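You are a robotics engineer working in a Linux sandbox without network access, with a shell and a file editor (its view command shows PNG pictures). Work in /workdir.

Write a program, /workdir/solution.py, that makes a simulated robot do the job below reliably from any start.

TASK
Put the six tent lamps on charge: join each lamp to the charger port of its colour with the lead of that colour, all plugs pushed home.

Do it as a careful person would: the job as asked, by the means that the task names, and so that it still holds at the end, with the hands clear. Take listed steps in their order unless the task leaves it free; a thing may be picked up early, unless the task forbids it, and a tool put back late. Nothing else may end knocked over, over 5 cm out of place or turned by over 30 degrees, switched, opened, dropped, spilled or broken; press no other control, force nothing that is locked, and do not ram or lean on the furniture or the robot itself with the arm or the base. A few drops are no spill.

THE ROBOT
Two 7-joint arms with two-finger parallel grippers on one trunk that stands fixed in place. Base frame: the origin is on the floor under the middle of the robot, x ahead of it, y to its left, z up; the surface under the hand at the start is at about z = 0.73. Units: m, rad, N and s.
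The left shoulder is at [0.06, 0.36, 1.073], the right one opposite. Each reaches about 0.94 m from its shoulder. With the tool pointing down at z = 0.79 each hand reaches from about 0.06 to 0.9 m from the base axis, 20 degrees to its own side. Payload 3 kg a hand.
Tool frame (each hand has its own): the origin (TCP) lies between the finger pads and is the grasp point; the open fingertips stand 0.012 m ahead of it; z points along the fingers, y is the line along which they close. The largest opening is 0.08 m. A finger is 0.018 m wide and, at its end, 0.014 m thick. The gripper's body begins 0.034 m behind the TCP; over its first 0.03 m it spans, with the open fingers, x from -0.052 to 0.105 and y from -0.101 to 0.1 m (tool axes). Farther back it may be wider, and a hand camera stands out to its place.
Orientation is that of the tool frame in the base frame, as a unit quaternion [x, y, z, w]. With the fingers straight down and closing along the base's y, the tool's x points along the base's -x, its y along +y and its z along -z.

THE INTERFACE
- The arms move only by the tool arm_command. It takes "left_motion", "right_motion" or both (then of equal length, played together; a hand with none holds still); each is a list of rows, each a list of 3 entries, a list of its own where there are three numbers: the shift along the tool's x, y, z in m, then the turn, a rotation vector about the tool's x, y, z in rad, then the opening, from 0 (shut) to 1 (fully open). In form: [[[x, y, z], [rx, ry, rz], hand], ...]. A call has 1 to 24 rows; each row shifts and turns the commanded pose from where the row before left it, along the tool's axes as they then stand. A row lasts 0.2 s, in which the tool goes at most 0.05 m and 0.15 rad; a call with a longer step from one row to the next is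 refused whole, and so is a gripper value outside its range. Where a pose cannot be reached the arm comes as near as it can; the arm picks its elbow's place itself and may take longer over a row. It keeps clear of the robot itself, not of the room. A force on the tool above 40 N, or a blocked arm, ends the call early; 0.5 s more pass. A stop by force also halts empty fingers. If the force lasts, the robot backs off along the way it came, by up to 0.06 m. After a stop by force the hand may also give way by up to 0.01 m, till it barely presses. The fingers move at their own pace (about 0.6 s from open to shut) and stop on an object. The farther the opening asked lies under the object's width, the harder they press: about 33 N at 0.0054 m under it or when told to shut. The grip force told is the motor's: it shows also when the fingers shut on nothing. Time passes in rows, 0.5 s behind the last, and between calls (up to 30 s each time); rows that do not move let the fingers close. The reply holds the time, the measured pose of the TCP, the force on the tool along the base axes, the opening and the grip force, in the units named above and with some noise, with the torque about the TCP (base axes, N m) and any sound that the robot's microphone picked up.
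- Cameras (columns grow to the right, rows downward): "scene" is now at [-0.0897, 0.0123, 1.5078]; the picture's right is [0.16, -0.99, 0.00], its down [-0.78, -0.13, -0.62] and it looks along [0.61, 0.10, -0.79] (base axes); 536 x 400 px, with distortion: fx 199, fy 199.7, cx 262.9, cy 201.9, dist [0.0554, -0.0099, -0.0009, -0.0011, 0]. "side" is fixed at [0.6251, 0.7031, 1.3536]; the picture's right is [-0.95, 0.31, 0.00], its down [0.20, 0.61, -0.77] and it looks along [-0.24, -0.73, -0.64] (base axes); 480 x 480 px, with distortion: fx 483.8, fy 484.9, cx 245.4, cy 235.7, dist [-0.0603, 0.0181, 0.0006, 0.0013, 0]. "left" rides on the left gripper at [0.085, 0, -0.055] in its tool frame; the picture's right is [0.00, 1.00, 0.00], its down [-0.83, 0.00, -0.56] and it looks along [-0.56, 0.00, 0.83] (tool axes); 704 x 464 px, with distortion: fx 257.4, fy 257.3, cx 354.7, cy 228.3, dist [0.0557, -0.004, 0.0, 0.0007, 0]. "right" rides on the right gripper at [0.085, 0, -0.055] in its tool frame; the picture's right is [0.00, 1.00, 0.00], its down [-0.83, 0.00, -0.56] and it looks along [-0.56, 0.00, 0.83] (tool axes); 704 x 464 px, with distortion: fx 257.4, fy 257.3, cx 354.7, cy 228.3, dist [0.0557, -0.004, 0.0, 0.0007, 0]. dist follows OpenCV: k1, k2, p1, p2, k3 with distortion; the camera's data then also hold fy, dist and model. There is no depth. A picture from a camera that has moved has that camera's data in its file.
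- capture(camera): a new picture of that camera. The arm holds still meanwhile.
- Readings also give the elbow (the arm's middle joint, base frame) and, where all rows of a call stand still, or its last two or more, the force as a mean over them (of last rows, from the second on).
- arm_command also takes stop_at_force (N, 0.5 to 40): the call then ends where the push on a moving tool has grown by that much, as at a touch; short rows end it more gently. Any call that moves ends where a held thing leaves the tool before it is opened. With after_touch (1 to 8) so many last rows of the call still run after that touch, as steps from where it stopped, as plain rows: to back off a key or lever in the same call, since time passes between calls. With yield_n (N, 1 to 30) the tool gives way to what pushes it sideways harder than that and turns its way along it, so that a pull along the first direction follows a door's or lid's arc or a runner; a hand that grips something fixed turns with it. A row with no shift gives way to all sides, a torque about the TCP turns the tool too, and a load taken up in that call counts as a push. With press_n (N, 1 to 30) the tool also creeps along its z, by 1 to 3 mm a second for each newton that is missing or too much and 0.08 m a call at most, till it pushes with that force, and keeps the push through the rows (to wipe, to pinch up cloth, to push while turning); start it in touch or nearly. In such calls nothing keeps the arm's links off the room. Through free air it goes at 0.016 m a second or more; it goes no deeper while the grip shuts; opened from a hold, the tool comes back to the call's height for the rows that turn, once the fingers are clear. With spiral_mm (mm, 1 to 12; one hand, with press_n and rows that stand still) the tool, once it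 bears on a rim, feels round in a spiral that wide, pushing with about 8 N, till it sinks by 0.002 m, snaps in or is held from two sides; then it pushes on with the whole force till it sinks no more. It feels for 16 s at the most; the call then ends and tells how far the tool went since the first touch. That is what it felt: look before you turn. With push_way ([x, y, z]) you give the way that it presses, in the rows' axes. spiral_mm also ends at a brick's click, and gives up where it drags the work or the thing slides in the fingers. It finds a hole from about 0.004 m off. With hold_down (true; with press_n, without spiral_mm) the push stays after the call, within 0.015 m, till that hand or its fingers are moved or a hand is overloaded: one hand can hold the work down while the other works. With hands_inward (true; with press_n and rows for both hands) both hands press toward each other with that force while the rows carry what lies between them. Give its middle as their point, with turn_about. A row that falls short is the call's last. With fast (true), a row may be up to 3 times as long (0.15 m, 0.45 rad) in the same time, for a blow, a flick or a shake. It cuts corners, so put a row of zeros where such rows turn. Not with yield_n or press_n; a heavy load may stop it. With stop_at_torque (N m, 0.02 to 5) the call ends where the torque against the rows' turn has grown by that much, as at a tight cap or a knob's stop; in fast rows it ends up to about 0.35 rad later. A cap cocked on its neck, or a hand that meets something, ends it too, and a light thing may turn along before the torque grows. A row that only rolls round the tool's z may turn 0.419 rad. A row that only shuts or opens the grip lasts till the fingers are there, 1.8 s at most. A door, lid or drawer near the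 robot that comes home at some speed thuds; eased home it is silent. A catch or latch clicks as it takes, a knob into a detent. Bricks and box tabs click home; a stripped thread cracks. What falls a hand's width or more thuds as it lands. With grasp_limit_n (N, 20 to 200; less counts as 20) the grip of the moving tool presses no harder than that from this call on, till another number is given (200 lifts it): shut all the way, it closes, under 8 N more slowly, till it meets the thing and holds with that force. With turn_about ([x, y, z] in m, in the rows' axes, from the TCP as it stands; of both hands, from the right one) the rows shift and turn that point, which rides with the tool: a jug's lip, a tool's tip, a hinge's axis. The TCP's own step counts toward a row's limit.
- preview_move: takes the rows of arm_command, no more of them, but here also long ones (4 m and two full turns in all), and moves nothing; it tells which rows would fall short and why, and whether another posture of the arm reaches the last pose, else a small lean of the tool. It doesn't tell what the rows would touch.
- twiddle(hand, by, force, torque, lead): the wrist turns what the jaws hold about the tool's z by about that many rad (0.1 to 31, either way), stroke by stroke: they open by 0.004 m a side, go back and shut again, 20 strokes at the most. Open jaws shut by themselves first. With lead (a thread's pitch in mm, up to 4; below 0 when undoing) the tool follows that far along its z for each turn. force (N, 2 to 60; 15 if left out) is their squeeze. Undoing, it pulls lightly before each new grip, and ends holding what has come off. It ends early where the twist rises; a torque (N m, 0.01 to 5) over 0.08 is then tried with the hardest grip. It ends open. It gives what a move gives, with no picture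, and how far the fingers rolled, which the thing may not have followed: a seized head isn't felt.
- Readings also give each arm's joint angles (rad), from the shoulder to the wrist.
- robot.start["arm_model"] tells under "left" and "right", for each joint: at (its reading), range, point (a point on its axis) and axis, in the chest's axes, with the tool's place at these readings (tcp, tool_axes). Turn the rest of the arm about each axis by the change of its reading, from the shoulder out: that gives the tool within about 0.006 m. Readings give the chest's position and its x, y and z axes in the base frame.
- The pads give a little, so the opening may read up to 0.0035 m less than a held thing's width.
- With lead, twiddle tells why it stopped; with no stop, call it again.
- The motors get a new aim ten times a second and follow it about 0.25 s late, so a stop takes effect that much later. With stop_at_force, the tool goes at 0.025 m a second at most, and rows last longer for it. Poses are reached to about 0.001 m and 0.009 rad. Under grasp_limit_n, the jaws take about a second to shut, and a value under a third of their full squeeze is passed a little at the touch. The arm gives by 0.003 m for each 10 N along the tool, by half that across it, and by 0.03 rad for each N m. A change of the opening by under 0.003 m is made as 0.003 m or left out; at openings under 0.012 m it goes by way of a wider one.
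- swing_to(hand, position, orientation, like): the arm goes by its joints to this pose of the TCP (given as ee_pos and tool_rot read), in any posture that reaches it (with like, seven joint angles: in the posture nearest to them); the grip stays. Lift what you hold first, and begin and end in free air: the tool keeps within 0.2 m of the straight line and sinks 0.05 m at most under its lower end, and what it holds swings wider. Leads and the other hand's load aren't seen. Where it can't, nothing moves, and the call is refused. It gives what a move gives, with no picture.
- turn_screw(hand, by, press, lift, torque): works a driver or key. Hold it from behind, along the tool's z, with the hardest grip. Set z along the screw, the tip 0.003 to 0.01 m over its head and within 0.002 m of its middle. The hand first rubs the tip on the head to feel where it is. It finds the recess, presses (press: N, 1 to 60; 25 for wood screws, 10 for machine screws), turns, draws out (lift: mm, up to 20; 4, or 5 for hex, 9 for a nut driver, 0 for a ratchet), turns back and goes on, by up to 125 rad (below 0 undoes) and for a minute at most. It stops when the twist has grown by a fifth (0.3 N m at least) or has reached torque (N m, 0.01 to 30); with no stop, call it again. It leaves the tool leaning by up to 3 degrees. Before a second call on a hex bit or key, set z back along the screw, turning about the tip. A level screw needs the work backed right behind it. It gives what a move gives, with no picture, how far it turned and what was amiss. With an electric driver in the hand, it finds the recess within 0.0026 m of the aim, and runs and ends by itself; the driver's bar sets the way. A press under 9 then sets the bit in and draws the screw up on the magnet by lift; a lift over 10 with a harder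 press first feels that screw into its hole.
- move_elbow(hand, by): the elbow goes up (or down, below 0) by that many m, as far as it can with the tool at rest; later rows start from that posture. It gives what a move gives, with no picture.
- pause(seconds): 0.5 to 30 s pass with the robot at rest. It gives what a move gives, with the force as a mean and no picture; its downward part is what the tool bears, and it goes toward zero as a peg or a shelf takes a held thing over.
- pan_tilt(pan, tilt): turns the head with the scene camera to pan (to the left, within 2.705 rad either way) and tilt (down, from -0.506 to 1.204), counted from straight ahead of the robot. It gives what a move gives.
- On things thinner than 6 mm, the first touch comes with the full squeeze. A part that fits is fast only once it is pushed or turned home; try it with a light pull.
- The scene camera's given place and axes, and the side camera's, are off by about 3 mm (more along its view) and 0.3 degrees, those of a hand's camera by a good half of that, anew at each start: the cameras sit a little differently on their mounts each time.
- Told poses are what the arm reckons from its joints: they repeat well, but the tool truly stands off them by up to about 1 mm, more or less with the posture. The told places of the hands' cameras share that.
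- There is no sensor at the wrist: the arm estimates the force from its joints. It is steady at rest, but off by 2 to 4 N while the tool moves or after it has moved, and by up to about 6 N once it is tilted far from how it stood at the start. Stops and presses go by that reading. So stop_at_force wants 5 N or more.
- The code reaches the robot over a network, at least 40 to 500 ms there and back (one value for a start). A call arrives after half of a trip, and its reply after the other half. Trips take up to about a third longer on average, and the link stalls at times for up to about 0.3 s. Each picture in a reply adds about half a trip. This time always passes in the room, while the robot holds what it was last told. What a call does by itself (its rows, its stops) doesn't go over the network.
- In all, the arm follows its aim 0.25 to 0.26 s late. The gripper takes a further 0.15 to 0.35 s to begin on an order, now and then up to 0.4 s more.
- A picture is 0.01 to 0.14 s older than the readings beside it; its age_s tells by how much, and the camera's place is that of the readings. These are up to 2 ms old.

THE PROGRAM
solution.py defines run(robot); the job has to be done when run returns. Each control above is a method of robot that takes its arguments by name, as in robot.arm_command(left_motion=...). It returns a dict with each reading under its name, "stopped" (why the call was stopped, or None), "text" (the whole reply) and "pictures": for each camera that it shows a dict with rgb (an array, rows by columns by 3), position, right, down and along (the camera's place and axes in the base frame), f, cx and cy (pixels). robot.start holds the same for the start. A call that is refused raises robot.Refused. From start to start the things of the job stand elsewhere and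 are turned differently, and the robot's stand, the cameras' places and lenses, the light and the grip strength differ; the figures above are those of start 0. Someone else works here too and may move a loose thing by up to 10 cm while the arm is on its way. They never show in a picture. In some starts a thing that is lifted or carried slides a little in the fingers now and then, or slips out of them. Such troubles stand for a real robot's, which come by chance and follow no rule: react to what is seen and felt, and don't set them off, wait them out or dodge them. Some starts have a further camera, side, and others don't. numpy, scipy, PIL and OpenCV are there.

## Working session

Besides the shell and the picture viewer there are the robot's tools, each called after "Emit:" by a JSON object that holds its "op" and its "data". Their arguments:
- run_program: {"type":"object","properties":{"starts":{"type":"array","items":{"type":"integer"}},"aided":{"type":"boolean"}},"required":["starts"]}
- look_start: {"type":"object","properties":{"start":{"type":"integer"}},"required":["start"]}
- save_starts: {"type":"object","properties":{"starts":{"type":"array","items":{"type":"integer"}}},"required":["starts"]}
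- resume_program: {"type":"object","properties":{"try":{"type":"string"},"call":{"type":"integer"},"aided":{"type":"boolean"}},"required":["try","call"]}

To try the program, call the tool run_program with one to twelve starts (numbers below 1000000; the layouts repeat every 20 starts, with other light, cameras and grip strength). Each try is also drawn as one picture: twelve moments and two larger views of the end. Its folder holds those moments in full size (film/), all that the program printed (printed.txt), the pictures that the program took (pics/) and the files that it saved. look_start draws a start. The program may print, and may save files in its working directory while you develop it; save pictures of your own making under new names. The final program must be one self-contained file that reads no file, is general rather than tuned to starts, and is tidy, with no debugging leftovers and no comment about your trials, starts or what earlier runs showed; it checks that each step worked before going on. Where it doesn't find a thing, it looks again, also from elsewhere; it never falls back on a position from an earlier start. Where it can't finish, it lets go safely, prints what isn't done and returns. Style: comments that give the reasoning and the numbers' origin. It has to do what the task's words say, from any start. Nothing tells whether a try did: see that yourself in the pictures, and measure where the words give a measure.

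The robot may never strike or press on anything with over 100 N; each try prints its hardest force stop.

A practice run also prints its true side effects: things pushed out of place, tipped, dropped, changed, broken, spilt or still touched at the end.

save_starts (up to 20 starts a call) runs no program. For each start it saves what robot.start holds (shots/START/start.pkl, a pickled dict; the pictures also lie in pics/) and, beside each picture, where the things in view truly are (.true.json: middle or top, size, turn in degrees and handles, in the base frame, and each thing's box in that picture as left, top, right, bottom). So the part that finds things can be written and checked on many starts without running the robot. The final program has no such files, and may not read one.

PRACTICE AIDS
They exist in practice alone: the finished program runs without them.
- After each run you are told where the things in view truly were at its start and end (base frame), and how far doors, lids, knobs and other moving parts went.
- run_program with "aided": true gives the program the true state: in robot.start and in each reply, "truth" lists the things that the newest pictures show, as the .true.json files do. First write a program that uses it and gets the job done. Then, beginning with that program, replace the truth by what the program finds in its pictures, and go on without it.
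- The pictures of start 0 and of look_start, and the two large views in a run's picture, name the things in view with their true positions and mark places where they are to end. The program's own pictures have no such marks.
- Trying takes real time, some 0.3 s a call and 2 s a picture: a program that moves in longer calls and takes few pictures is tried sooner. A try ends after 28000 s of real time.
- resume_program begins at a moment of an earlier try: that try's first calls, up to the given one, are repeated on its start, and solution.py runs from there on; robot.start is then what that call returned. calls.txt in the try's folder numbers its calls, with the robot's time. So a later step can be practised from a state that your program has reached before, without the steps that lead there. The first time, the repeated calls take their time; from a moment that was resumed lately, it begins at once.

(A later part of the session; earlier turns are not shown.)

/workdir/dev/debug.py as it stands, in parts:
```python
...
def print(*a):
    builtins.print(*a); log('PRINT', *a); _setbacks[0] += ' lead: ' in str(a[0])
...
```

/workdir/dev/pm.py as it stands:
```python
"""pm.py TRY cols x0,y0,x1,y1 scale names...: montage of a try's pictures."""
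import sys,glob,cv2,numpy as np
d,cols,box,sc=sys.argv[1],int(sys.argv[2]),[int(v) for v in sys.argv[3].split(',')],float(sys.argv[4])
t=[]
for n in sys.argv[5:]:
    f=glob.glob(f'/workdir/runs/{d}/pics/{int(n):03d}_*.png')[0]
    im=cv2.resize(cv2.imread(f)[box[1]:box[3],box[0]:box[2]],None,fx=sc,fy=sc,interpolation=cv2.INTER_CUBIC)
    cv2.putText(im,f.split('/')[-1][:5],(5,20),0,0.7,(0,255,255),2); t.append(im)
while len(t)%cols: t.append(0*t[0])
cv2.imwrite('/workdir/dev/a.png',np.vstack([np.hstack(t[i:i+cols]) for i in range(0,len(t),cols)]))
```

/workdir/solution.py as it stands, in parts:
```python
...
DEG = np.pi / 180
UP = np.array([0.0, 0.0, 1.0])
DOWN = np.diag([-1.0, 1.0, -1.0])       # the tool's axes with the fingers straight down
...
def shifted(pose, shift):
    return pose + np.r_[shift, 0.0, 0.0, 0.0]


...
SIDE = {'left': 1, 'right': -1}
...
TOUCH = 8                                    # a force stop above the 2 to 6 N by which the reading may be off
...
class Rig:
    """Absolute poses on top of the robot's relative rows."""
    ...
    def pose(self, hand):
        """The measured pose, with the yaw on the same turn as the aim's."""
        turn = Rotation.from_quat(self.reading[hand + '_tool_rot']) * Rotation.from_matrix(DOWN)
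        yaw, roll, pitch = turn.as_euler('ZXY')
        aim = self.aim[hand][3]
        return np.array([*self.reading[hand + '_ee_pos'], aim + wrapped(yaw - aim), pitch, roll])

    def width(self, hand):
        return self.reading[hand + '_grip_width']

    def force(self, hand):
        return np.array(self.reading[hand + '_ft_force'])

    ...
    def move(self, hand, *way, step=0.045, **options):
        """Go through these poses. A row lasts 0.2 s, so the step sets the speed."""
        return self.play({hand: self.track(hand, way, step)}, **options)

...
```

View /workdir/dev/a1.png

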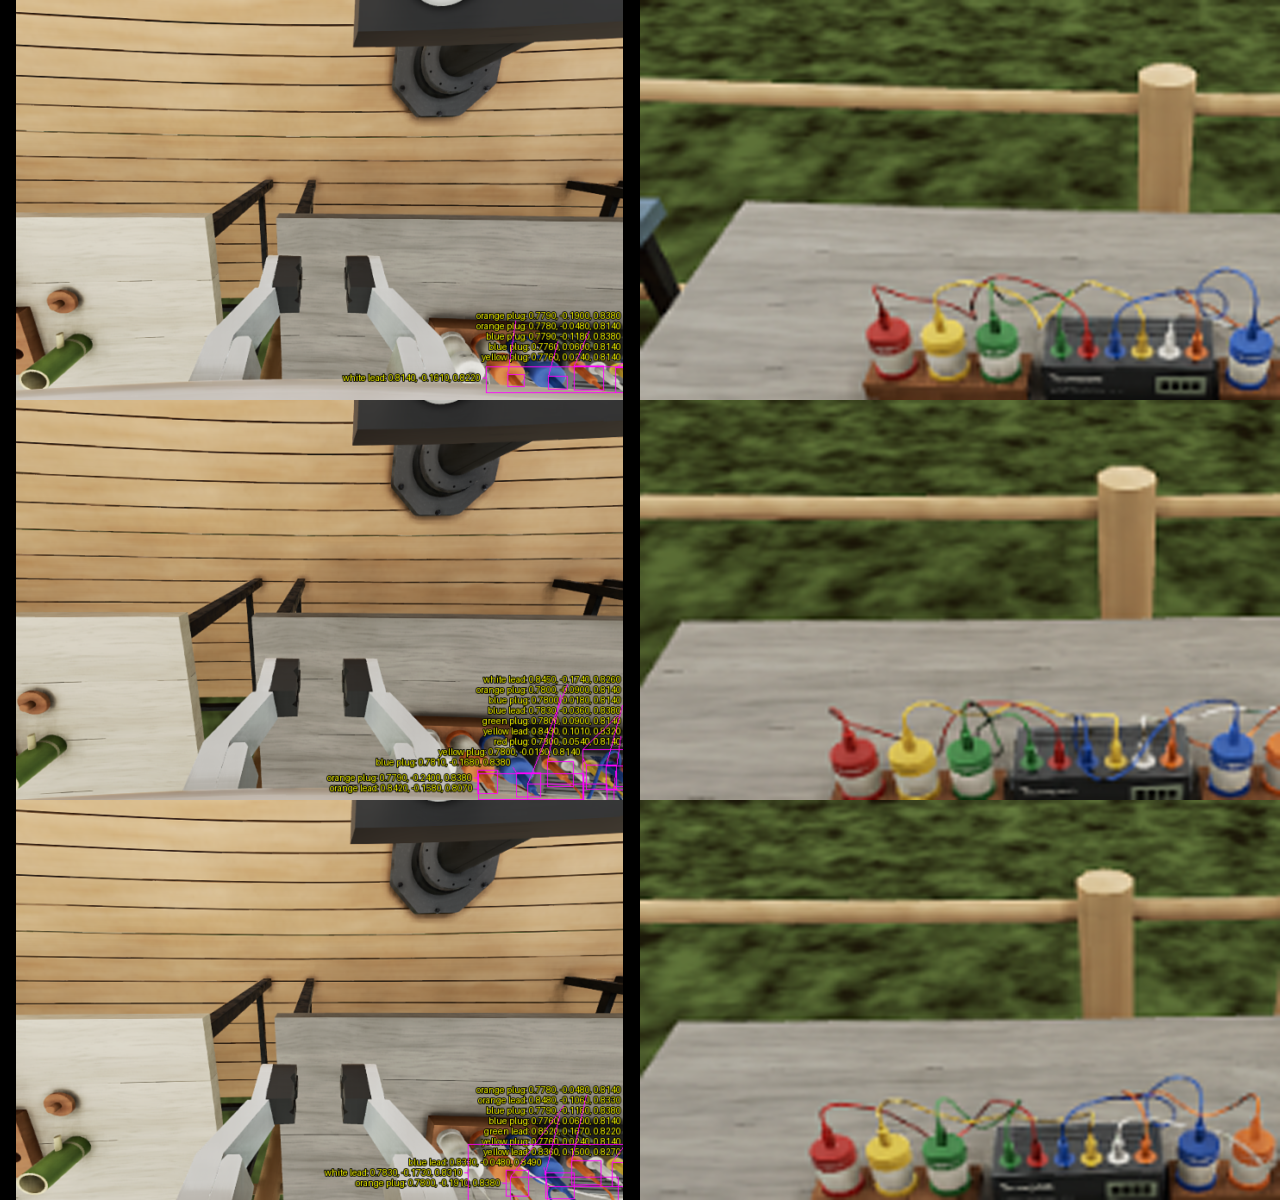

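View /workdir/dev/a.png

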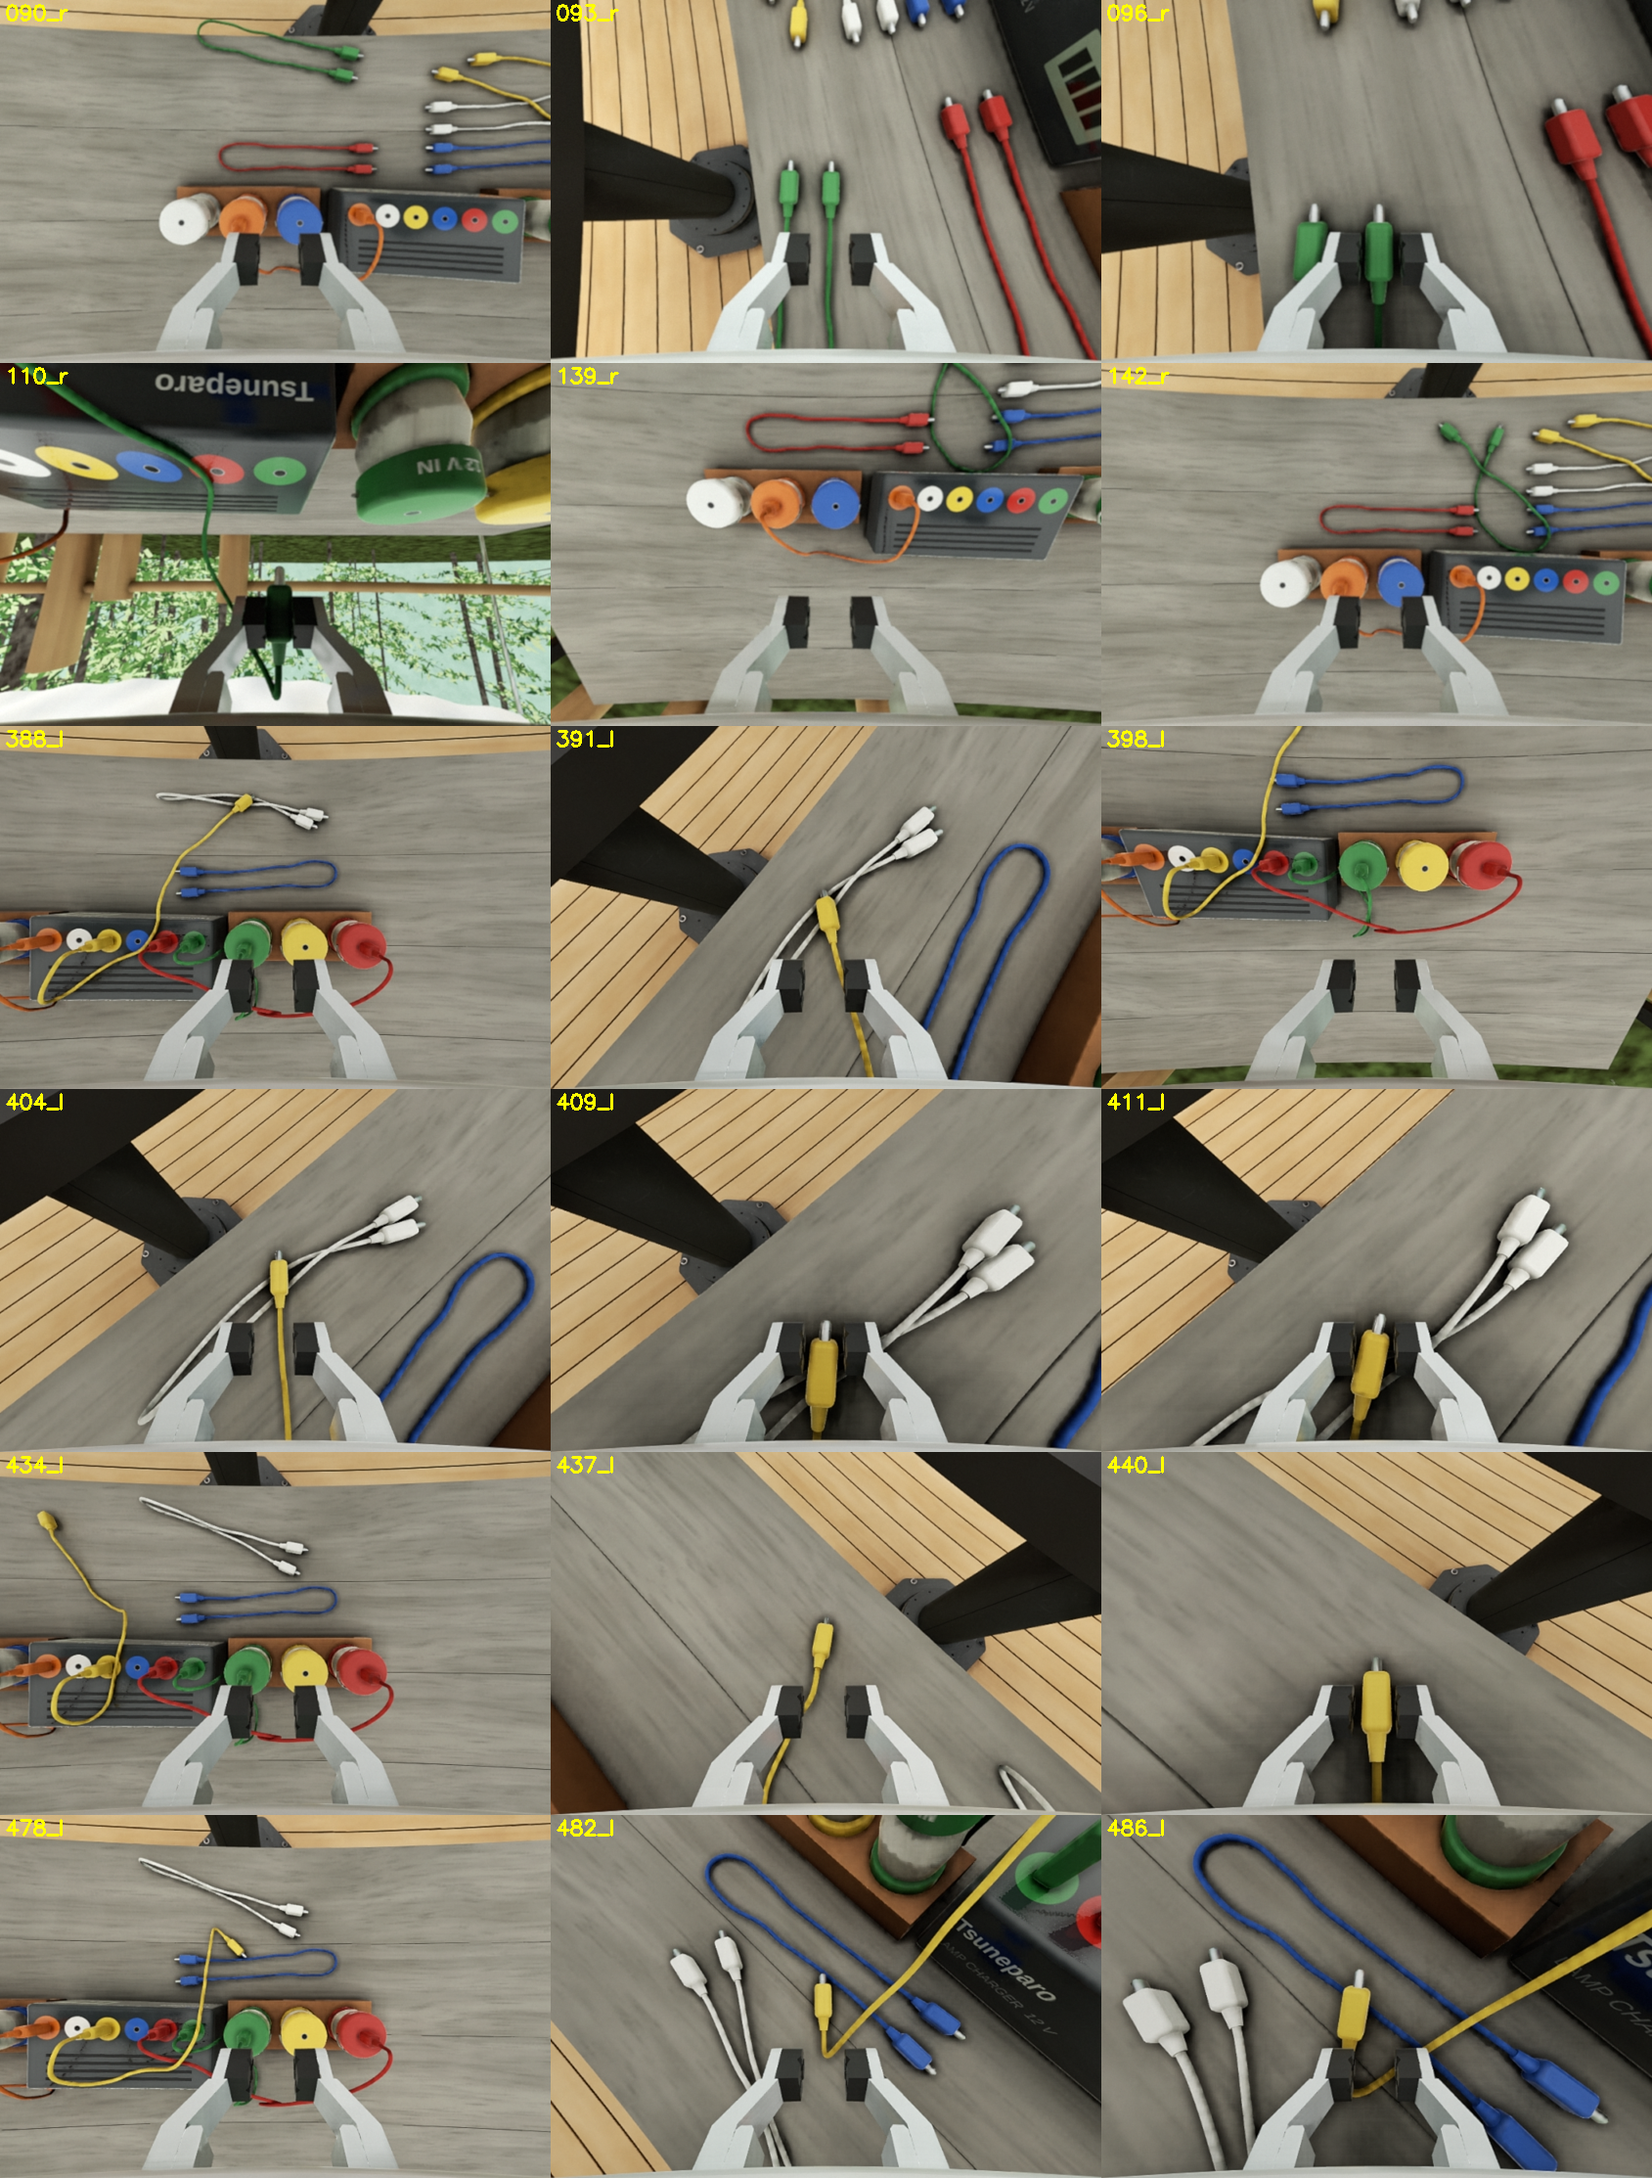

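```bash
cd /workdir; python3 - <<'E'
import cv2,glob,numpy as np
t=[]
for r in ('043_start302','043_start308','042_start322','042_start312'):
    g=sorted(glob.glob(f'runs/{r}/film/*.png'))[-1]; im=cv2.imread(g); print(im.shape)
    t.append(cv2.resize(im[100:220,230:430],None,fx=4,fy=4,interpolation=cv2.INTER_CUBIC))
cv2.imwrite('dev/a1.png',np.vstack([np.hstack(t[:2]),np.hstack(t[2:])]))
E
python3 dev/pm.py 043_start305 2 0,0,704,464 1 418 446 475 493; sed -n '86,118p;385,440p' runs/043_start305/calls.txt | tr '\n' ';'
```

```text
(400, 640, 3)
(400, 640, 3)
(400, 640, 3)
(400, 640, 3)
86 195.2 s arm_command;87 195.7 s capture;88 197.5 s arm_command;89 200.2 s arm_command;90 202.7 s arm_command;91 205.1 s arm_command;92 207.6 s arm_command;93 210.3 s arm_command;94 213.1 s arm_command;95 215.6 s arm_command;96 218.1 s arm_command;97 220.7 s arm_command;98 223.2 s arm_command;99 225.8 s arm_command;100 228.3 s arm_command;101 231.2 s arm_command;102 233.2 s arm_command;103 237.7 s arm_command;104 239.4 s arm_command;105 240.8 s arm_command;106 243.3 s arm_command;107 246.6 s swing_to;108 249.3 s swing_to;109 251.1 s arm_command;110 251.5 s capture;111 252.2 s capture;112 255.0 s arm_command;113 255.5 s capture;114 256.1 s capture;115 269.1 s arm_command;116 269.5 s capture;117 271.7 s arm_command;118 274.9 s arm_command;385 847.5 s capture;386 852.3 s arm_command;387 852.8 s capture;388 854.9 s arm_command;389 858.0 s arm_command;390 858.5 s capture;391 860.9 s arm_command;392 864.2 s arm_command;393 867.1 s move_elbow;394 872.6 s arm_command;395 874.0 s arm_command;396 874.4 s capture;397 876.4 s arm_command;398 877.8 s arm_command;399 880.5 s arm_command;400 883.1 s arm_command;401 885.4 s arm_command;402 887.9 s arm_command;403 889.1 s arm_command;404 890.2 s arm_command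;405 891.4 s arm_command;406 892.5 s arm_command;407 894.3 s arm_command;408 895.4 s arm_command;409 897.0 s arm_command;410 898.1 s arm_command;411 899.2 s arm_command;412 900.4 s arm_command;413 901.5 s arm_command;414 902.7 s arm_command;415 903.9 s arm_command;416 905.8 s arm_command;417 907.0 s arm_command;418 908.3 s arm_command;419 909.9 s arm_command;420 911.6 s arm_command;421 917.2 s swing_to;422 919.8 s swing_to;423 921.6 s arm_command;424 922.0 s capture;425 922.6 s capture;426 925.4 s arm_command;427 925.8 s capture;428 926.5 s capture;429 933.3 s arm_command;430 933.7 s capture;431 936.0 s arm_command;432 939.4 s arm_command;433 940.6 s arm_command;434 941.0 s capture;435 944.0 s arm_command;436 945.5 s arm_command;437 947.9 s arm_command;438 950.8 s swing_to;439 953.5 s swing_to;440 956.0 s arm_command;
```

View /workdir/dev/a1.png

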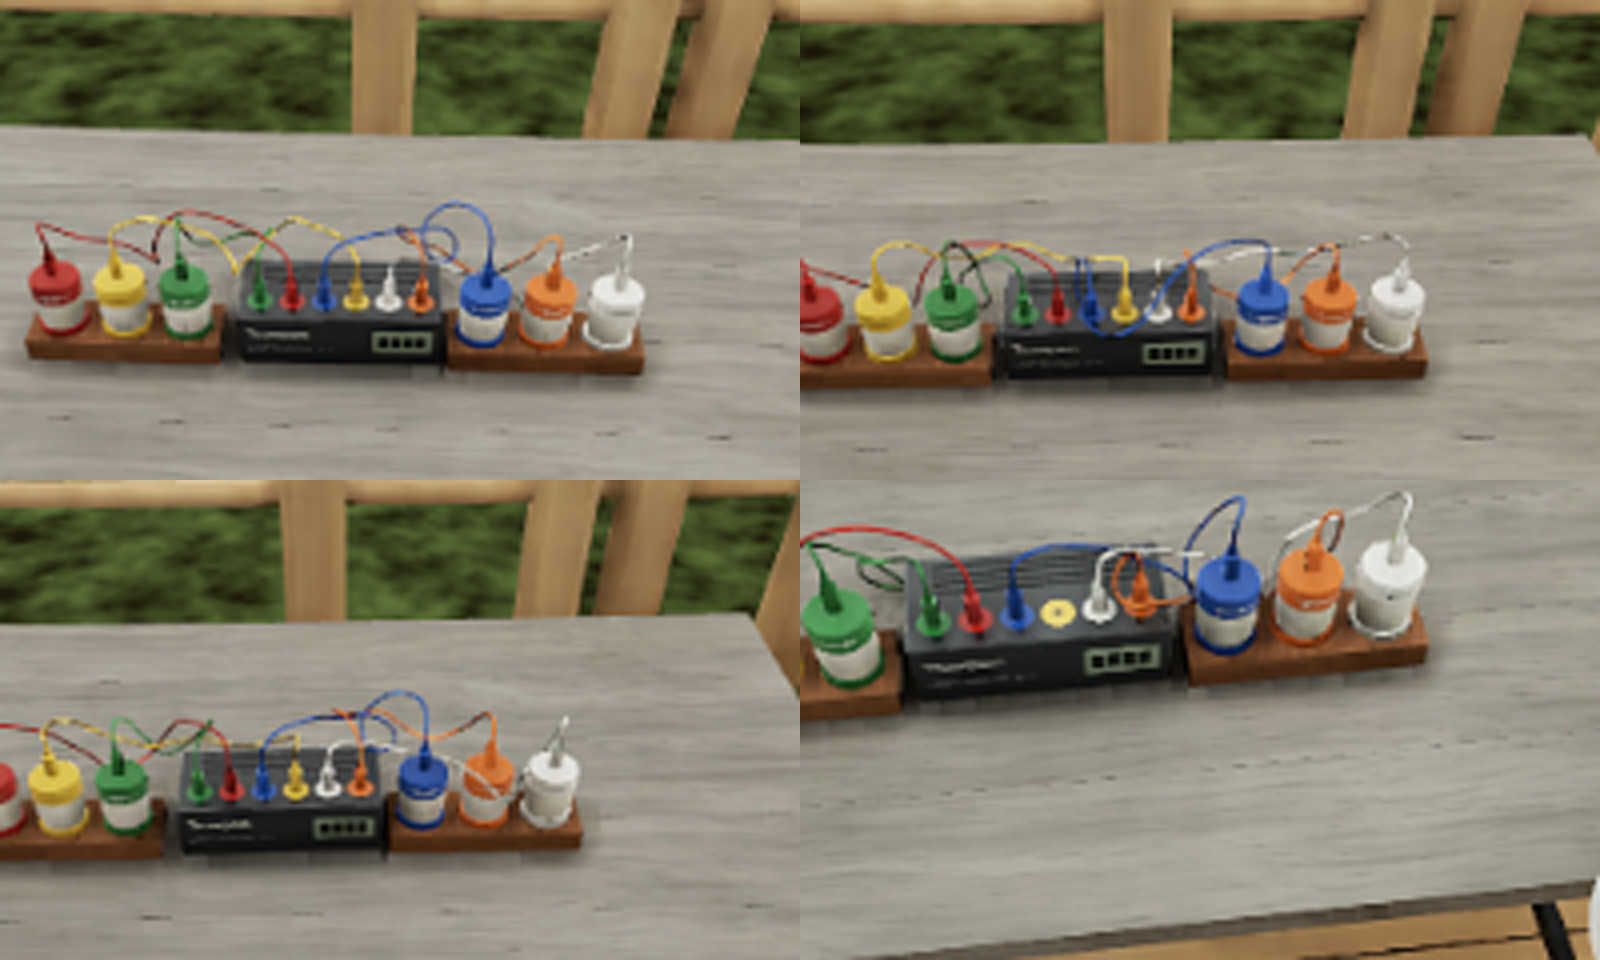

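View /workdir/dev/a.png

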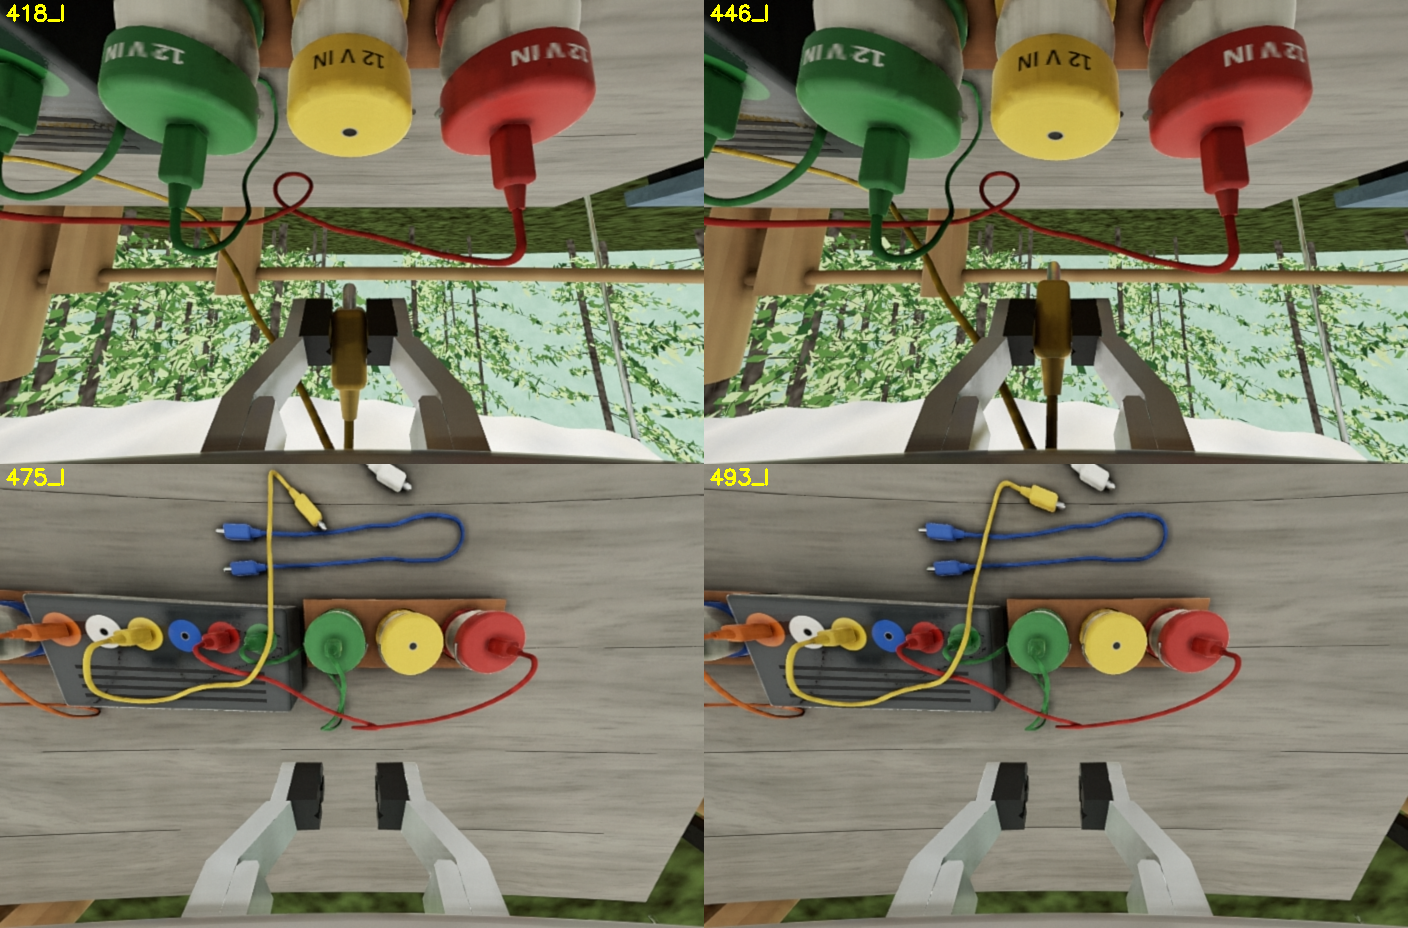

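```bash
cd /workdir; cat src/[a-y]_*.py > solution.py; cat >> solution.py <<'E'


def run(robot):
    np.set_printoptions(precision=4, suppress=True, linewidth=200)
    r = robot.start
    hand = min(SIDE, key=lambda h: r[h + '_ee_pos'][2])
    r = robot.capture(camera=hand)
    print(hand, r[hand + '_ee_pos'], Rotation.from_matrix(Rotation.from_quat(r[hand + '_tool_rot']).as_matrix() @ DOWN).as_euler('ZXY') / DEG, r[hand + '_grip_width'], r[hand + '_grasp_force'], r[hand + '_ft_force'], r[hand + '_joint angles'])
    for cam in (hand, 'scene'):
        r = robot.capture(camera=cam)
        for t in r.get('truth', []):
            if any(c in str(t.get('name')) for c in ('green', 'yellow')): print(cam, t)
E
python3 -m py_compile solution.py; rm -rf __pycache__
```

```text
(no output)
```

Emit:
{"op": "resume_program", "data": {"try": "043_start305", "call": 90, "aided": true}}

```text
start 305: the program crashed; ended at 204 s after 1 calls; force stops 0; side effects: lamp lead green b is still touched; picture: runs/044_start305/film.png
truly, at the start (base frame, m): red lead middle [0.543, -0.24, 0.733]; red plug middle [0.528, -0.107, 0.736], turned 118.0 degrees; red plug middle [0.562, -0.107, 0.736], turned 55.0 degrees; yellow lead middle [0.45, 0.16, 0.735]; yellow plug middle [0.394, 0.066, 0.736], turned -167.0 degrees; yellow plug middle [0.415, 0.015, 0.736], turned -48.0 degrees; green lead middle [0.367, -0.269, 0.732]; green plug middle [0.38, -0.135, 0.736], turned 4.0 degrees; green plug middle [0.413, -0.142, 0.736], turned -13.0 degrees; blue lead middle [0.536, 0.147, 0.733]; blue plug middle [0.528, 0.014, 0.736], turned -69.0 degrees; blue plug middle [0.562, 0.014, 0.736], turned 92.0 degrees; orange lead middle [0.467, -0.204, 0.733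]; orange plug middle [0.433, -0.074, 0.736], turned 104.0 degrees; orange plug middle [0.467, -0.07, 0.736], turned 142.0 degrees; white lead middle [0.474, 0.143, 0.734]
truly, at the end (base frame, m): red lead middle [0.543, -0.24, 0.733]; red plug middle [0.528, -0.107, 0.736], turned 92.0 degrees; red plug middle [0.562, -0.107, 0.736], turned 55.0 degrees; yellow lead middle [0.45, 0.16, 0.735]; yellow plug middle [0.394, 0.066, 0.736], turned -167.0 degrees; yellow plug middle [0.415, 0.015, 0.736], turned -48.0 degrees; green lead middle [0.603, -0.023, 0.804]; green plug middle [0.414, -0.09, 0.736], turned -125.0 degrees; green plug middle [0.63, 0.044, 0.82], turned 0.0 degrees; blue lead middle [0.536, 0.147, 0.733]; blue plug middle [0.528, 0.014, 0.736], turned -69.0 degrees; blue plug middle [0.562, 0.014, 0.736], turned 92.0 degrees; orange lead middle [0.689, -0.208, 0.81]; orange plug middle [0.63, -0.29, 0.838], turned 90.0 degrees; orange plug middle [0.624, -0.135, 0.814], turned 0.0 degrees; white lead middle [0.474, 0.143, 0.734]
Traceback (most recent call last):
  File "solution.py", line 1566, in run
    print(hand, r[hand + '_ee_pos'], Rotation.from_matrix(Rotation.from_quat(r[hand + '_tool_rot']).as_matrix() @ DOWN).as_euler('ZXY') / DEG, r[hand + '_grip_width'], r[hand + '_grasp_force'], r[hand + '_ft_force'], r[hand + '_joint angles'])
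                ~^^^^^^^^^^^^^^^^^^
KeyError: 'right_ee_pos'
```

```bash
cd /workdir; cat src/[a-y]_*.py > solution.py; cat >> solution.py <<'E'


def run(robot):
    np.set_printoptions(precision=4, suppress=True, linewidth=200)
    start = robot.start
    start.setdefault('chest position', [0, 0, 1.073])
    start.setdefault('arm_model', {h: {'point': [None, [0.06, 0.36 * s, 0]]} for h, s in SIDE.items()})
    rig = Rig(robot)
    hand = min(SIDE, key=lambda h: rig.aim[h][2]); rig.opening[hand] = 0
    def show(what):
        print(what, rig.pose(hand)[:3], rig.pose(hand)[3:] / DEG, 'aim z', rig.aim[hand][2].round(4), 'F', rig.force(hand), rig.width(hand), rig.reading[hand + '_grasp_force'], bool(rig.reading.get('stopped')))
    show('start'); print(start[hand + '_joint angles'])
    top = rig.aim[hand].copy()
    for k in range(3):
        rig.move(hand, shifted(top, -0.022 * UP), step=0.002, stop_at_force=TOUCH); show('touch')
        rig.move(hand, rig.aim[hand], rig.aim[hand]); show('rest')
        rig.move(hand, top, step=0.01); show('up')
    for d in np.arange(0.006, 0.0165, 0.001):
        rig.move(hand, shifted(top, -d * UP), shifted(top, -d * UP)); show(f'{d:.3f}')
    rig.move(hand, top, step=0.01); top = shifted(top, [0.01, 0, 0]); rig.move(hand, top)
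    for d in np.arange(0.008, 0.0195, 0.001):
        rig.move(hand, shifted(top, -d * UP), shifted(top, -d * UP)); show(f'hole {d:.3f}')
E
python3 -m py_compile solution.py; rm -rf __pycache__; grep -h "^feel_for_hole" runs/0{26,27,36}_*/log.txt | awk '{print $NF}' | sort -n | uniq -c | tr '\n' ';'; echo;  grep -h "^feel_for_hole" runs/0{26,27,36}_*/log.txt | grep -v "peck \[-\?0. *-\?0.\]" | grep -v "peck \[ *-\?0. *-\?0.\]"
```

```text
      2 2.0;      2 2.1;     12 2.2;     15 2.3;     36 2.4;     50 2.5;     61 2.6;     67 2.7;     63 2.8;     35 2.9;     30 3.0;     12 3.1;     15 3.2;      9 3.3;     12 3.4;     10 3.5;     13 3.6;      1 3.7;      2 3.8;      1 4.0;
feel_for_hole ('port', 'blue') face 2.3 peck [3. 0.] sank 2.8
feel_for_hole ('lamp', 'red') face 0.8 peck [3. 0.] sank 2.4
feel_for_hole ('port', 'blue') face 1.9 peck [3. 0.] sank 2.2
feel_for_hole ('lamp', 'white') face -2.2 peck [6. 0.] sank 2.0
feel_for_hole ('lamp', 'orange') face -0.1 peck [3. 0.] sank 2.7
feel_for_hole ('lamp', 'white') face -2.0 peck [6. 0.] sank 2.7
feel_for_hole ('lamp', 'white') face -2.4 peck [6. 0.] sank 2.5
feel_for_hole ('port', 'white') face -0.1 peck [3. 0.] sank 2.4
feel_for_hole ('port', 'red') face 0.7 peck [3. 0.] sank 2.7
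feel_for_hole ('lamp', 'red') face 2.7 peck [3. 0.] sank 2.8
feel_for_hole ('port', 'red') face -0.9 peck [3. 0.] sank 2.7
feel_for_hole ('lamp', 'green') face -0.1 peck [3. 0.] sank 2.8
feel_for_hole ('lamp', 'red') face 0.4 peck [3. 0.] sank 2.7
feel_for_hole ('port', 'white') face 1.5 peck [3. 0.] sank 2.5
feel_for_hole ('lamp', 'white') face -1.5 peck [6. 0.] sank 2.8
feel_for_hole ('port', 'green') face 1.1 peck [3. 0.] sank 2.5
feel_for_hole ('lamp', 'green') face 0.5 peck [3. 0.] sank 3.0
feel_for_hole ('lamp', 'orange') face 0.5 peck [3. 0.] sank 4.0
feel_for_hole ('lamp', 'blue') face 0.8 peck [3. 0.] sank 2.4
feel_for_hole ('lamp', 'yellow') face 1.3 peck [3. 0.] sank 2.8
feel_for_hole ('lamp', 'orange') face -0.3 peck [3. 0.] sank 2.5
feel_for_hole ('port', 'white') face -3.8 peck [3. 0.] sank 2.3
feel_for_hole ('lamp', 'white') face -0.4 peck [3. 0.] sank 2.8
feel_for_hole ('port', 'blue') face 3.3 peck [-3.  0.] sank 2.1
feel_for_hole ('port', 'blue') face -0.4 peck [-3.  0.] sank 2.2
feel_for_hole ('lamp', 'white') face -3.5 peck [6. 0.] sank 2.5
feel_for_hole ('lamp', 'blue') face -1.4 peck [3. 0.] sank 2.7
feel_for_hole ('lamp', 'red') face 0.2 peck [3. 0.] sank 2.8
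feel_for_hole ('port', 'white') face 2.2 peck [3. 0.] sank 2.6
feel_for_hole ('lamp', 'white') face 1.6 peck [-3.  0.] sank 2.6
feel_for_hole ('port', 'green') face 2.7 peck [3. 0.] sank 2.8
feel_for_hole ('lamp', 'orange') face -1.1 peck [-3.  0.] sank 2.6
feel_for_hole ('port', 'yellow') face -1.1 peck [-3.  0.] sank 2.6
```

Emit:
{"op": "resume_program", "data": {"try": "043_start305", "call": 88}}

```text
start 305: the program ran to its end; ended at 246 s after 34 calls; force stops 0; side effects: lamp lead green b is still touched; picture: runs/045_start305/film.png
truly, at the start (base frame, m): red lead middle [0.543, -0.24, 0.733]; red plug middle [0.528, -0.107, 0.736], turned 118.0 degrees; red plug middle [0.562, -0.107, 0.736], turned 55.0 degrees; yellow lead middle [0.45, 0.16, 0.735]; yellow plug middle [0.394, 0.066, 0.736], turned -167.0 degrees; yellow plug middle [0.415, 0.015, 0.736], turned -48.0 degrees; green lead middle [0.367, -0.269, 0.732]; green plug middle [0.38, -0.135, 0.736], turned 4.0 degrees; green plug middle [0.413, -0.142, 0.736], turned -13.0 degrees; blue lead middle [0.536, 0.147, 0.733]; blue plug middle [0.528, 0.014, 0.736], turned -69.0 degrees; blue plug middle [0.562, 0.014, 0.736], turned 92.0 degrees; orange lead middle [0.467, -0.204, 0.733]; orange plug middle [0.433, -0.074, 0.736], turned 104.0 degrees; orange plug middle [0.467, -0.07, 0.736], turned 142.0 degrees; white lead middle [0.474, 0.143, 0.734]
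truly, at the end (base frame, m): red lead middle [0.543, -0.24, 0.733]; red plug middle [0.528, -0.107, 0.736], turned 92.0 degrees; red plug middle [0.562, -0.107, 0.736], turned 55.0 degrees; yellow lead middle [0.45, 0.16, 0.735]; yellow plug middle [0.394, 0.066, 0.736], turned -167.0 degrees; yellow plug middle [0.415, 0.015, 0.736], turned -48.0 degrees; green lead middle [0.602, -0.023, 0.804]; green plug middle [0.414, -0.09, 0.736], turned -125.0 degrees; green plug middle [0.629, 0.044, 0.819], turned 0.0 degrees; blue lead middle [0.536, 0.147, 0.733]; blue plug middle [0.528, 0.014, 0.736], turned -69.0 degrees; blue plug middle [0.562, 0.014, 0.736], turned 92.0 degrees; orange lead middle [0.689, -0.208, 0.81]; orange plug middle [0.63, -0.29, 0.838], turned 90.0 degrees; orange plug middle [0.624, -0.136, 0.814], turned 0.0 degrees; white lead middle [0.474, 0.143, 0.734]
5.2838   0.    ] aim z 0.8316 F [ 0.2 -0.4  0.7] 0.0124 27.2 False
0.007 [0.6087 0.0436 0.8305] [  0.     -45.2838   0.    ] aim z 0.8306 F [ 0.  -0.4  1. ] 0.0124 27.2 False
0.008 [0.6085 0.0438 0.8297] [  0.     -45.2838   0.    ] aim z 0.8296 F [ 0.1 -0.3  1.6] 0.0124 26.4 False
0.009 [0.6088 0.0438 0.8297] [  0.     -45.2838   0.    ] aim z 0.8286 F [-1.8 -0.8  3.5] 0.0124 27.5 False
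0.010 [0.6088 0.0438 0.8296] [  0.     -45.5395   0.    ] aim z 0.8276 F [-0.2 -1.   5.4] 0.0124 27.0 False
0.011 [0.6088 0.0438 0.8295] [  0.     -45.5395   0.    ] aim z 0.8266 F [-0.3 -1.1  7.4] 0.0124 26.7 False
0.012 [0.6087 0.0438 0.8295] [  0.1057 -45.5394  -0.0444] aim z 0.8256 F [-0.6 -1.2  9.4] 0.0124 27.0 False
0.013 [0.6087 0.0438 0.8294] [  0.     -45.6451   0.    ] aim z 0.8246 F [-0.8 -1.4 11.3] 0.0124 26.8 False
0.014 [0.6087 0.0438 0.8293] [  0.     -45.7952   0.    ] aim z 0.8236 F [-1.  -1.6 13.3] 0.0124 26.5 False
0.015 [0.6087 0.0439 0.8293] [  0.     -45.9007   0.    ] aim z 0.8226 F [-1.3 -1.8 15.2] 0.0124 27.1 False
0.016 [0.6087 0.0439 0.8293] [  0.     -46.0062   0.    ] aim z 0.8216 F [-1.5 -2.  17.1] 0.0124 26.4 False
hole 0.008 [0.62   0.0434 0.8296] [  0.1057 -45.5394  -0.0444] aim z 0.8296 F [ 2.3 -0.1  0.8] 0.0124 26.9 False
hole 0.009 [0.62   0.0435 0.8296] [  0.1056 -45.645   -0.0444] aim z 0.8286 F [ 3.1 -0.4  2. ] 0.0124 26.8 False
hole 0.010 [0.6195 0.0438 0.829 ] [  0.1056 -45.645   -0.0444] aim z 0.8276 F [ 3.1 -0.4  2.5] 0.0124 27.4 False
hole 0.011 [0.6196 0.0434 0.828 ] [  0.1056 -45.645   -0.0444] aim z 0.8266 F [ 3.1 -0.8  3.4] 0.0124 27.2 False
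hole 0.012 [0.6198 0.0436 0.8274] [  0.1056 -45.645   -0.0444] aim z 0.8256 F [ 3.1 -1.2  4.8] 0.0124 26.6 False
hole 0.013 [0.6198 0.0436 0.8271] [  0.1056 -45.645   -0.0444] aim z 0.8246 F [ 3.1 -1.1  5.5] 0.0124 27.0 False
hole 0.014 [0.6198 0.0436 0.8271] [  0.1056 -45.645   -0.0444] aim z 0.8236 F [ 3.  -1.2  6.1] 0.0124 27.0 False
hole 0.015 [0.6194 0.0436 0.8267] [  0.1056 -45.7951  -0.0446] aim z 0.8226 F [ 2.9 -1.3  7.6] 0.0124 26.9 False
hole 0.016 [0.6196 0.0437 0.8255] [  0.1056 -45.7951  -0.0446] aim z 0.8216 F [ 2.3 -1.7  8.3] 0.0124 27.1 False
hole 0.017 [0.6196 0.0437 0.8252] [  0.     -45.9007   0.    ] aim z 0.8206 F [ 2.  -1.8  9.5] 0.0124 27.4 False
hole 0.018 [0.6195 0.0436 0.8248] [  0.     -45.9007   0.    ] aim z 0.8196 F [ 1.8 -2.  11.3] 0.0124 26.9 False
hole 0.019 [0.6194 0.0436 0.8247] [  0.    -46.051   0.   ] aim z 0.8186 F [ 1.7 -2.1 11.9] 0.0124 27.0 False
```

```bash
cd /workdir; head -16 runs/045_start305/printed.txt; python3 - <<'E'
import re,glob
# sink depth and aim for each first dab in the logs
rows=[]
for f in glob.glob('runs/0[23][67]_*/log.txt'):
    L=open(f).read().split('\n')
    for i,l in enumerate(L):
        if l.startswith('feel_for_hole'):
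            k=i-1
            while 'stop_at_force' not in L[k]: k-=1
            F=lambda s: float(re.search(r'F\[.*?, .*?, (.*?)\]',s)[1]); Z=lambda s: float(re.search(r'\[\S+ \S+ (\S+) \|',s)[1])
            rows.append((l.split()[1],F(L[k-1]),F(L[k]),[(round((Z(L[k])-Z(x))*1000,1),F(x)) for x in L[k+1:i]]))
import numpy as np
print(len(rows)); print('touch force left',np.percentile([r[2]-r[1] for r in rows],[0,5,50,95,100]))
for r in rows:
    if len(r[3])>1: print(r)
E
```

```text
start [0.6086 0.0437 0.8376] [  0.1058 -45.178   -0.044 ] aim z 0.8376 F [0.2 0.1 0.8] 0.0124 27.3 False
[-1.356, -1.34, 2.058, 1.874, 1.489, 0.255, -0.017]
touch [0.6085 0.0438 0.8278] [ -0.0442 -45.3896  -0.1057] aim z 0.8278 F [-0.2 -0.4  0.8] 0.0124 27.2 True
rest [0.6085 0.0438 0.8278] [ -0.0442 -45.3896  -0.1057] aim z 0.8278 F [ 0.1 -0.2  0.9] 0.0124 26.8 False
up [0.6086 0.043  0.8373] [  0.1059 -44.9223  -0.0438] aim z 0.8376 F [ 0.4 -0.4 -1.3] 0.0124 26.6 False
touch [0.6085 0.0438 0.8297] [  0.1059 -44.9223  -0.0438] aim z 0.8297 F [-0.6 -0.5  1.7] 0.0124 26.9 True
rest [0.6085 0.0438 0.8297] [  0.1059 -44.9223  -0.0438] aim z 0.8297 F [-0.5 -0.4  1.7] 0.0124 26.7 False
up [0.6085 0.0434 0.8371] [  0.     -45.2838   0.    ] aim z 0.8376 F [-0.6 -1.3  0.4] 0.0124 27.1 False
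touch [0.6086 0.0437 0.8296] [  0.     -45.2838   0.    ] aim z 0.8296 F [ 0.2 -0.8  1.9] 0.0124 26.5 True
rest [0.6086 0.0437 0.8296] [ -0.0442 -45.3896  -0.1057] aim z 0.8296 F [ 0.4 -0.5  2. ] 0.0124 27.3 False
up [0.6086 0.0436 0.8375] [  0.1058 -45.2838  -0.0441] aim z 0.8376 F [-1.3 -1.2 -0.6] 0.0124 27.2 False
0.006 [0.6086 0.0437 0.8315] [  0.     -45.2838   0.    ] aim z 0.8316 F [ 0.2 -0.4  0.7] 0.0124 27.2 False
0.007 [0.6087 0.0436 0.8305] [  0.     -45.2838   0.    ] aim z 0.8306 F [ 0.  -0.4  1. ] 0.0124 27.2 False
0.008 [0.6085 0.0438 0.8297] [  0.     -45.2838   0.    ] aim z 0.8296 F [ 0.1 -0.3  1.6] 0.0124 26.4 False
0.009 [0.6088 0.0438 0.8297] [  0.     -45.2838   0.    ] aim z 0.8286 F [-1.8 -0.8  3.5] 0.0124 27.5 False
0.010 [0.6088 0.0438 0.8296] [  0.     -45.5395   0.    ] aim z 0.8276 F [-0.2 -1.   5.4] 0.0124 27.0 False
460
touch force left [-3.5 -0.6  1.1  2.5  3.8]
("('port',", 0.1, 0.0, [(1.1, 6.9), (0.0, 7.7), (2.6, 6.5)])
("('lamp',", -0.4, 2.0, [(1.1, 10.2), (2.7, 8.4)])
("('lamp',", 0.7, 3.2, [(0.4, 15.8), (2.8, 6.6)])
("('port',", 2.0, 2.5, [(0.3, 13.3), (2.6, 9.1)])
("('lamp',", 1.1, 2.9, [(0.2, 11.5), (0.1, 10.3), (2.6, 7.1)])
("('port',", 0.7, 1.6, [(1.4, 12.5), (2.8, 9.5)])
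("('lamp',", 1.2, 2.7, [(0.3, 11.3), (-0.1, 12.5), (2.6, 7.8)])
("('lamp',", -0.2, 0.9, [(-0.1, 12.6), (2.7, 4.8)])
("('lamp',", 0.5, 1.3, [(0.5, 14.4), (0.0, 14.6), (0.4, 14.8), (2.5, 8.2)])
("('lamp',", -0.4, 0.7, [(0.4, 9.4), (0.1, 9.1), (0.6, 8.6), (2.7, 5.5)])
("('port',", 0.7, 1.4, [(0.2, 12.0), (2.8, 8.5)])
("('lamp',", 3.4, 4.5, [(0.3, 16.8), (2.4, 10.9)])
("('port',", 0.5, 1.0, [(-0.1, 11.3), (2.2, 6.1)])
("('lamp',", 0.4, 1.5, [(0.0, 7.2), (-0.1, 7.7), (-0.1, 9.4), (2.0, 5.7)])
("('lamp',", 2.2, 1.7, [(0.9, 11.5), (2.5, 7.9)])
("('port',", 2.5, 3.5, [(0.6, 12.0), (2.3, 9.7)])
("('lamp',", 0.6, 2.5, [(0.3, 15.8), (2.8, 8.2)])
("('port',", -0.7, 0.3, [(0.2, 10.3), (2.7, 6.4)])
("('lamp',", -0.7, 1.8, [(0.0, 10.6), (2.4, 7.0)])
("('lamp',", 0.6, 3.5, [(0.2, 15.3), (2.8, 8.5)])
("('port',", 1.7, 2.2, [(0.3, 9.2), (2.5, 6.8)])
("('lamp',", 3.5, 4.8, [(0.2, 13.6), (0.1, 12.3), (0.2, 11.4), (2.8, 9.5)])
("('port',", 2.8, 1.9, [(0.0, 8.1), (2.5, 6.1)])
("('lamp',", 0.0, 1.1, [(0.2, 10.9), (3.0, 7.1)])
("('lamp',", 0.6, 2.5, [(0.1, 11.0), (4.0, 6.0)])
("('port',", 2.6, 1.8, [(0.1, 14.5), (0.1, 14.5), (2.1, 8.7)])
("('port',", 2.2, 3.4, [(0.4, 14.1), (0.4, 13.4), (2.2, 9.3)])
("('lamp',", 1.2, 2.5, [(0.2, 11.7), (0.8, 11.4), (0.4, 9.8), (2.5, 7.2)])
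("('lamp',", 2.6, 4.1, [(1.3, 12.4), (2.8, 9.7)])
("('lamp',", 0.7, 2.3, [(0.0, 18.0), (2.7, 8.0)])
("('port',", 0.5, 1.2, [(0.1, 9.8), (2.4, 5.6)])
("('port',", -0.3, -0.1, [(0.1, 8.8), (2.7, 3.1)])
("('lamp',", -4.5, -2.5, [(-0.1, 9.5), (2.8, 3.7)])
```

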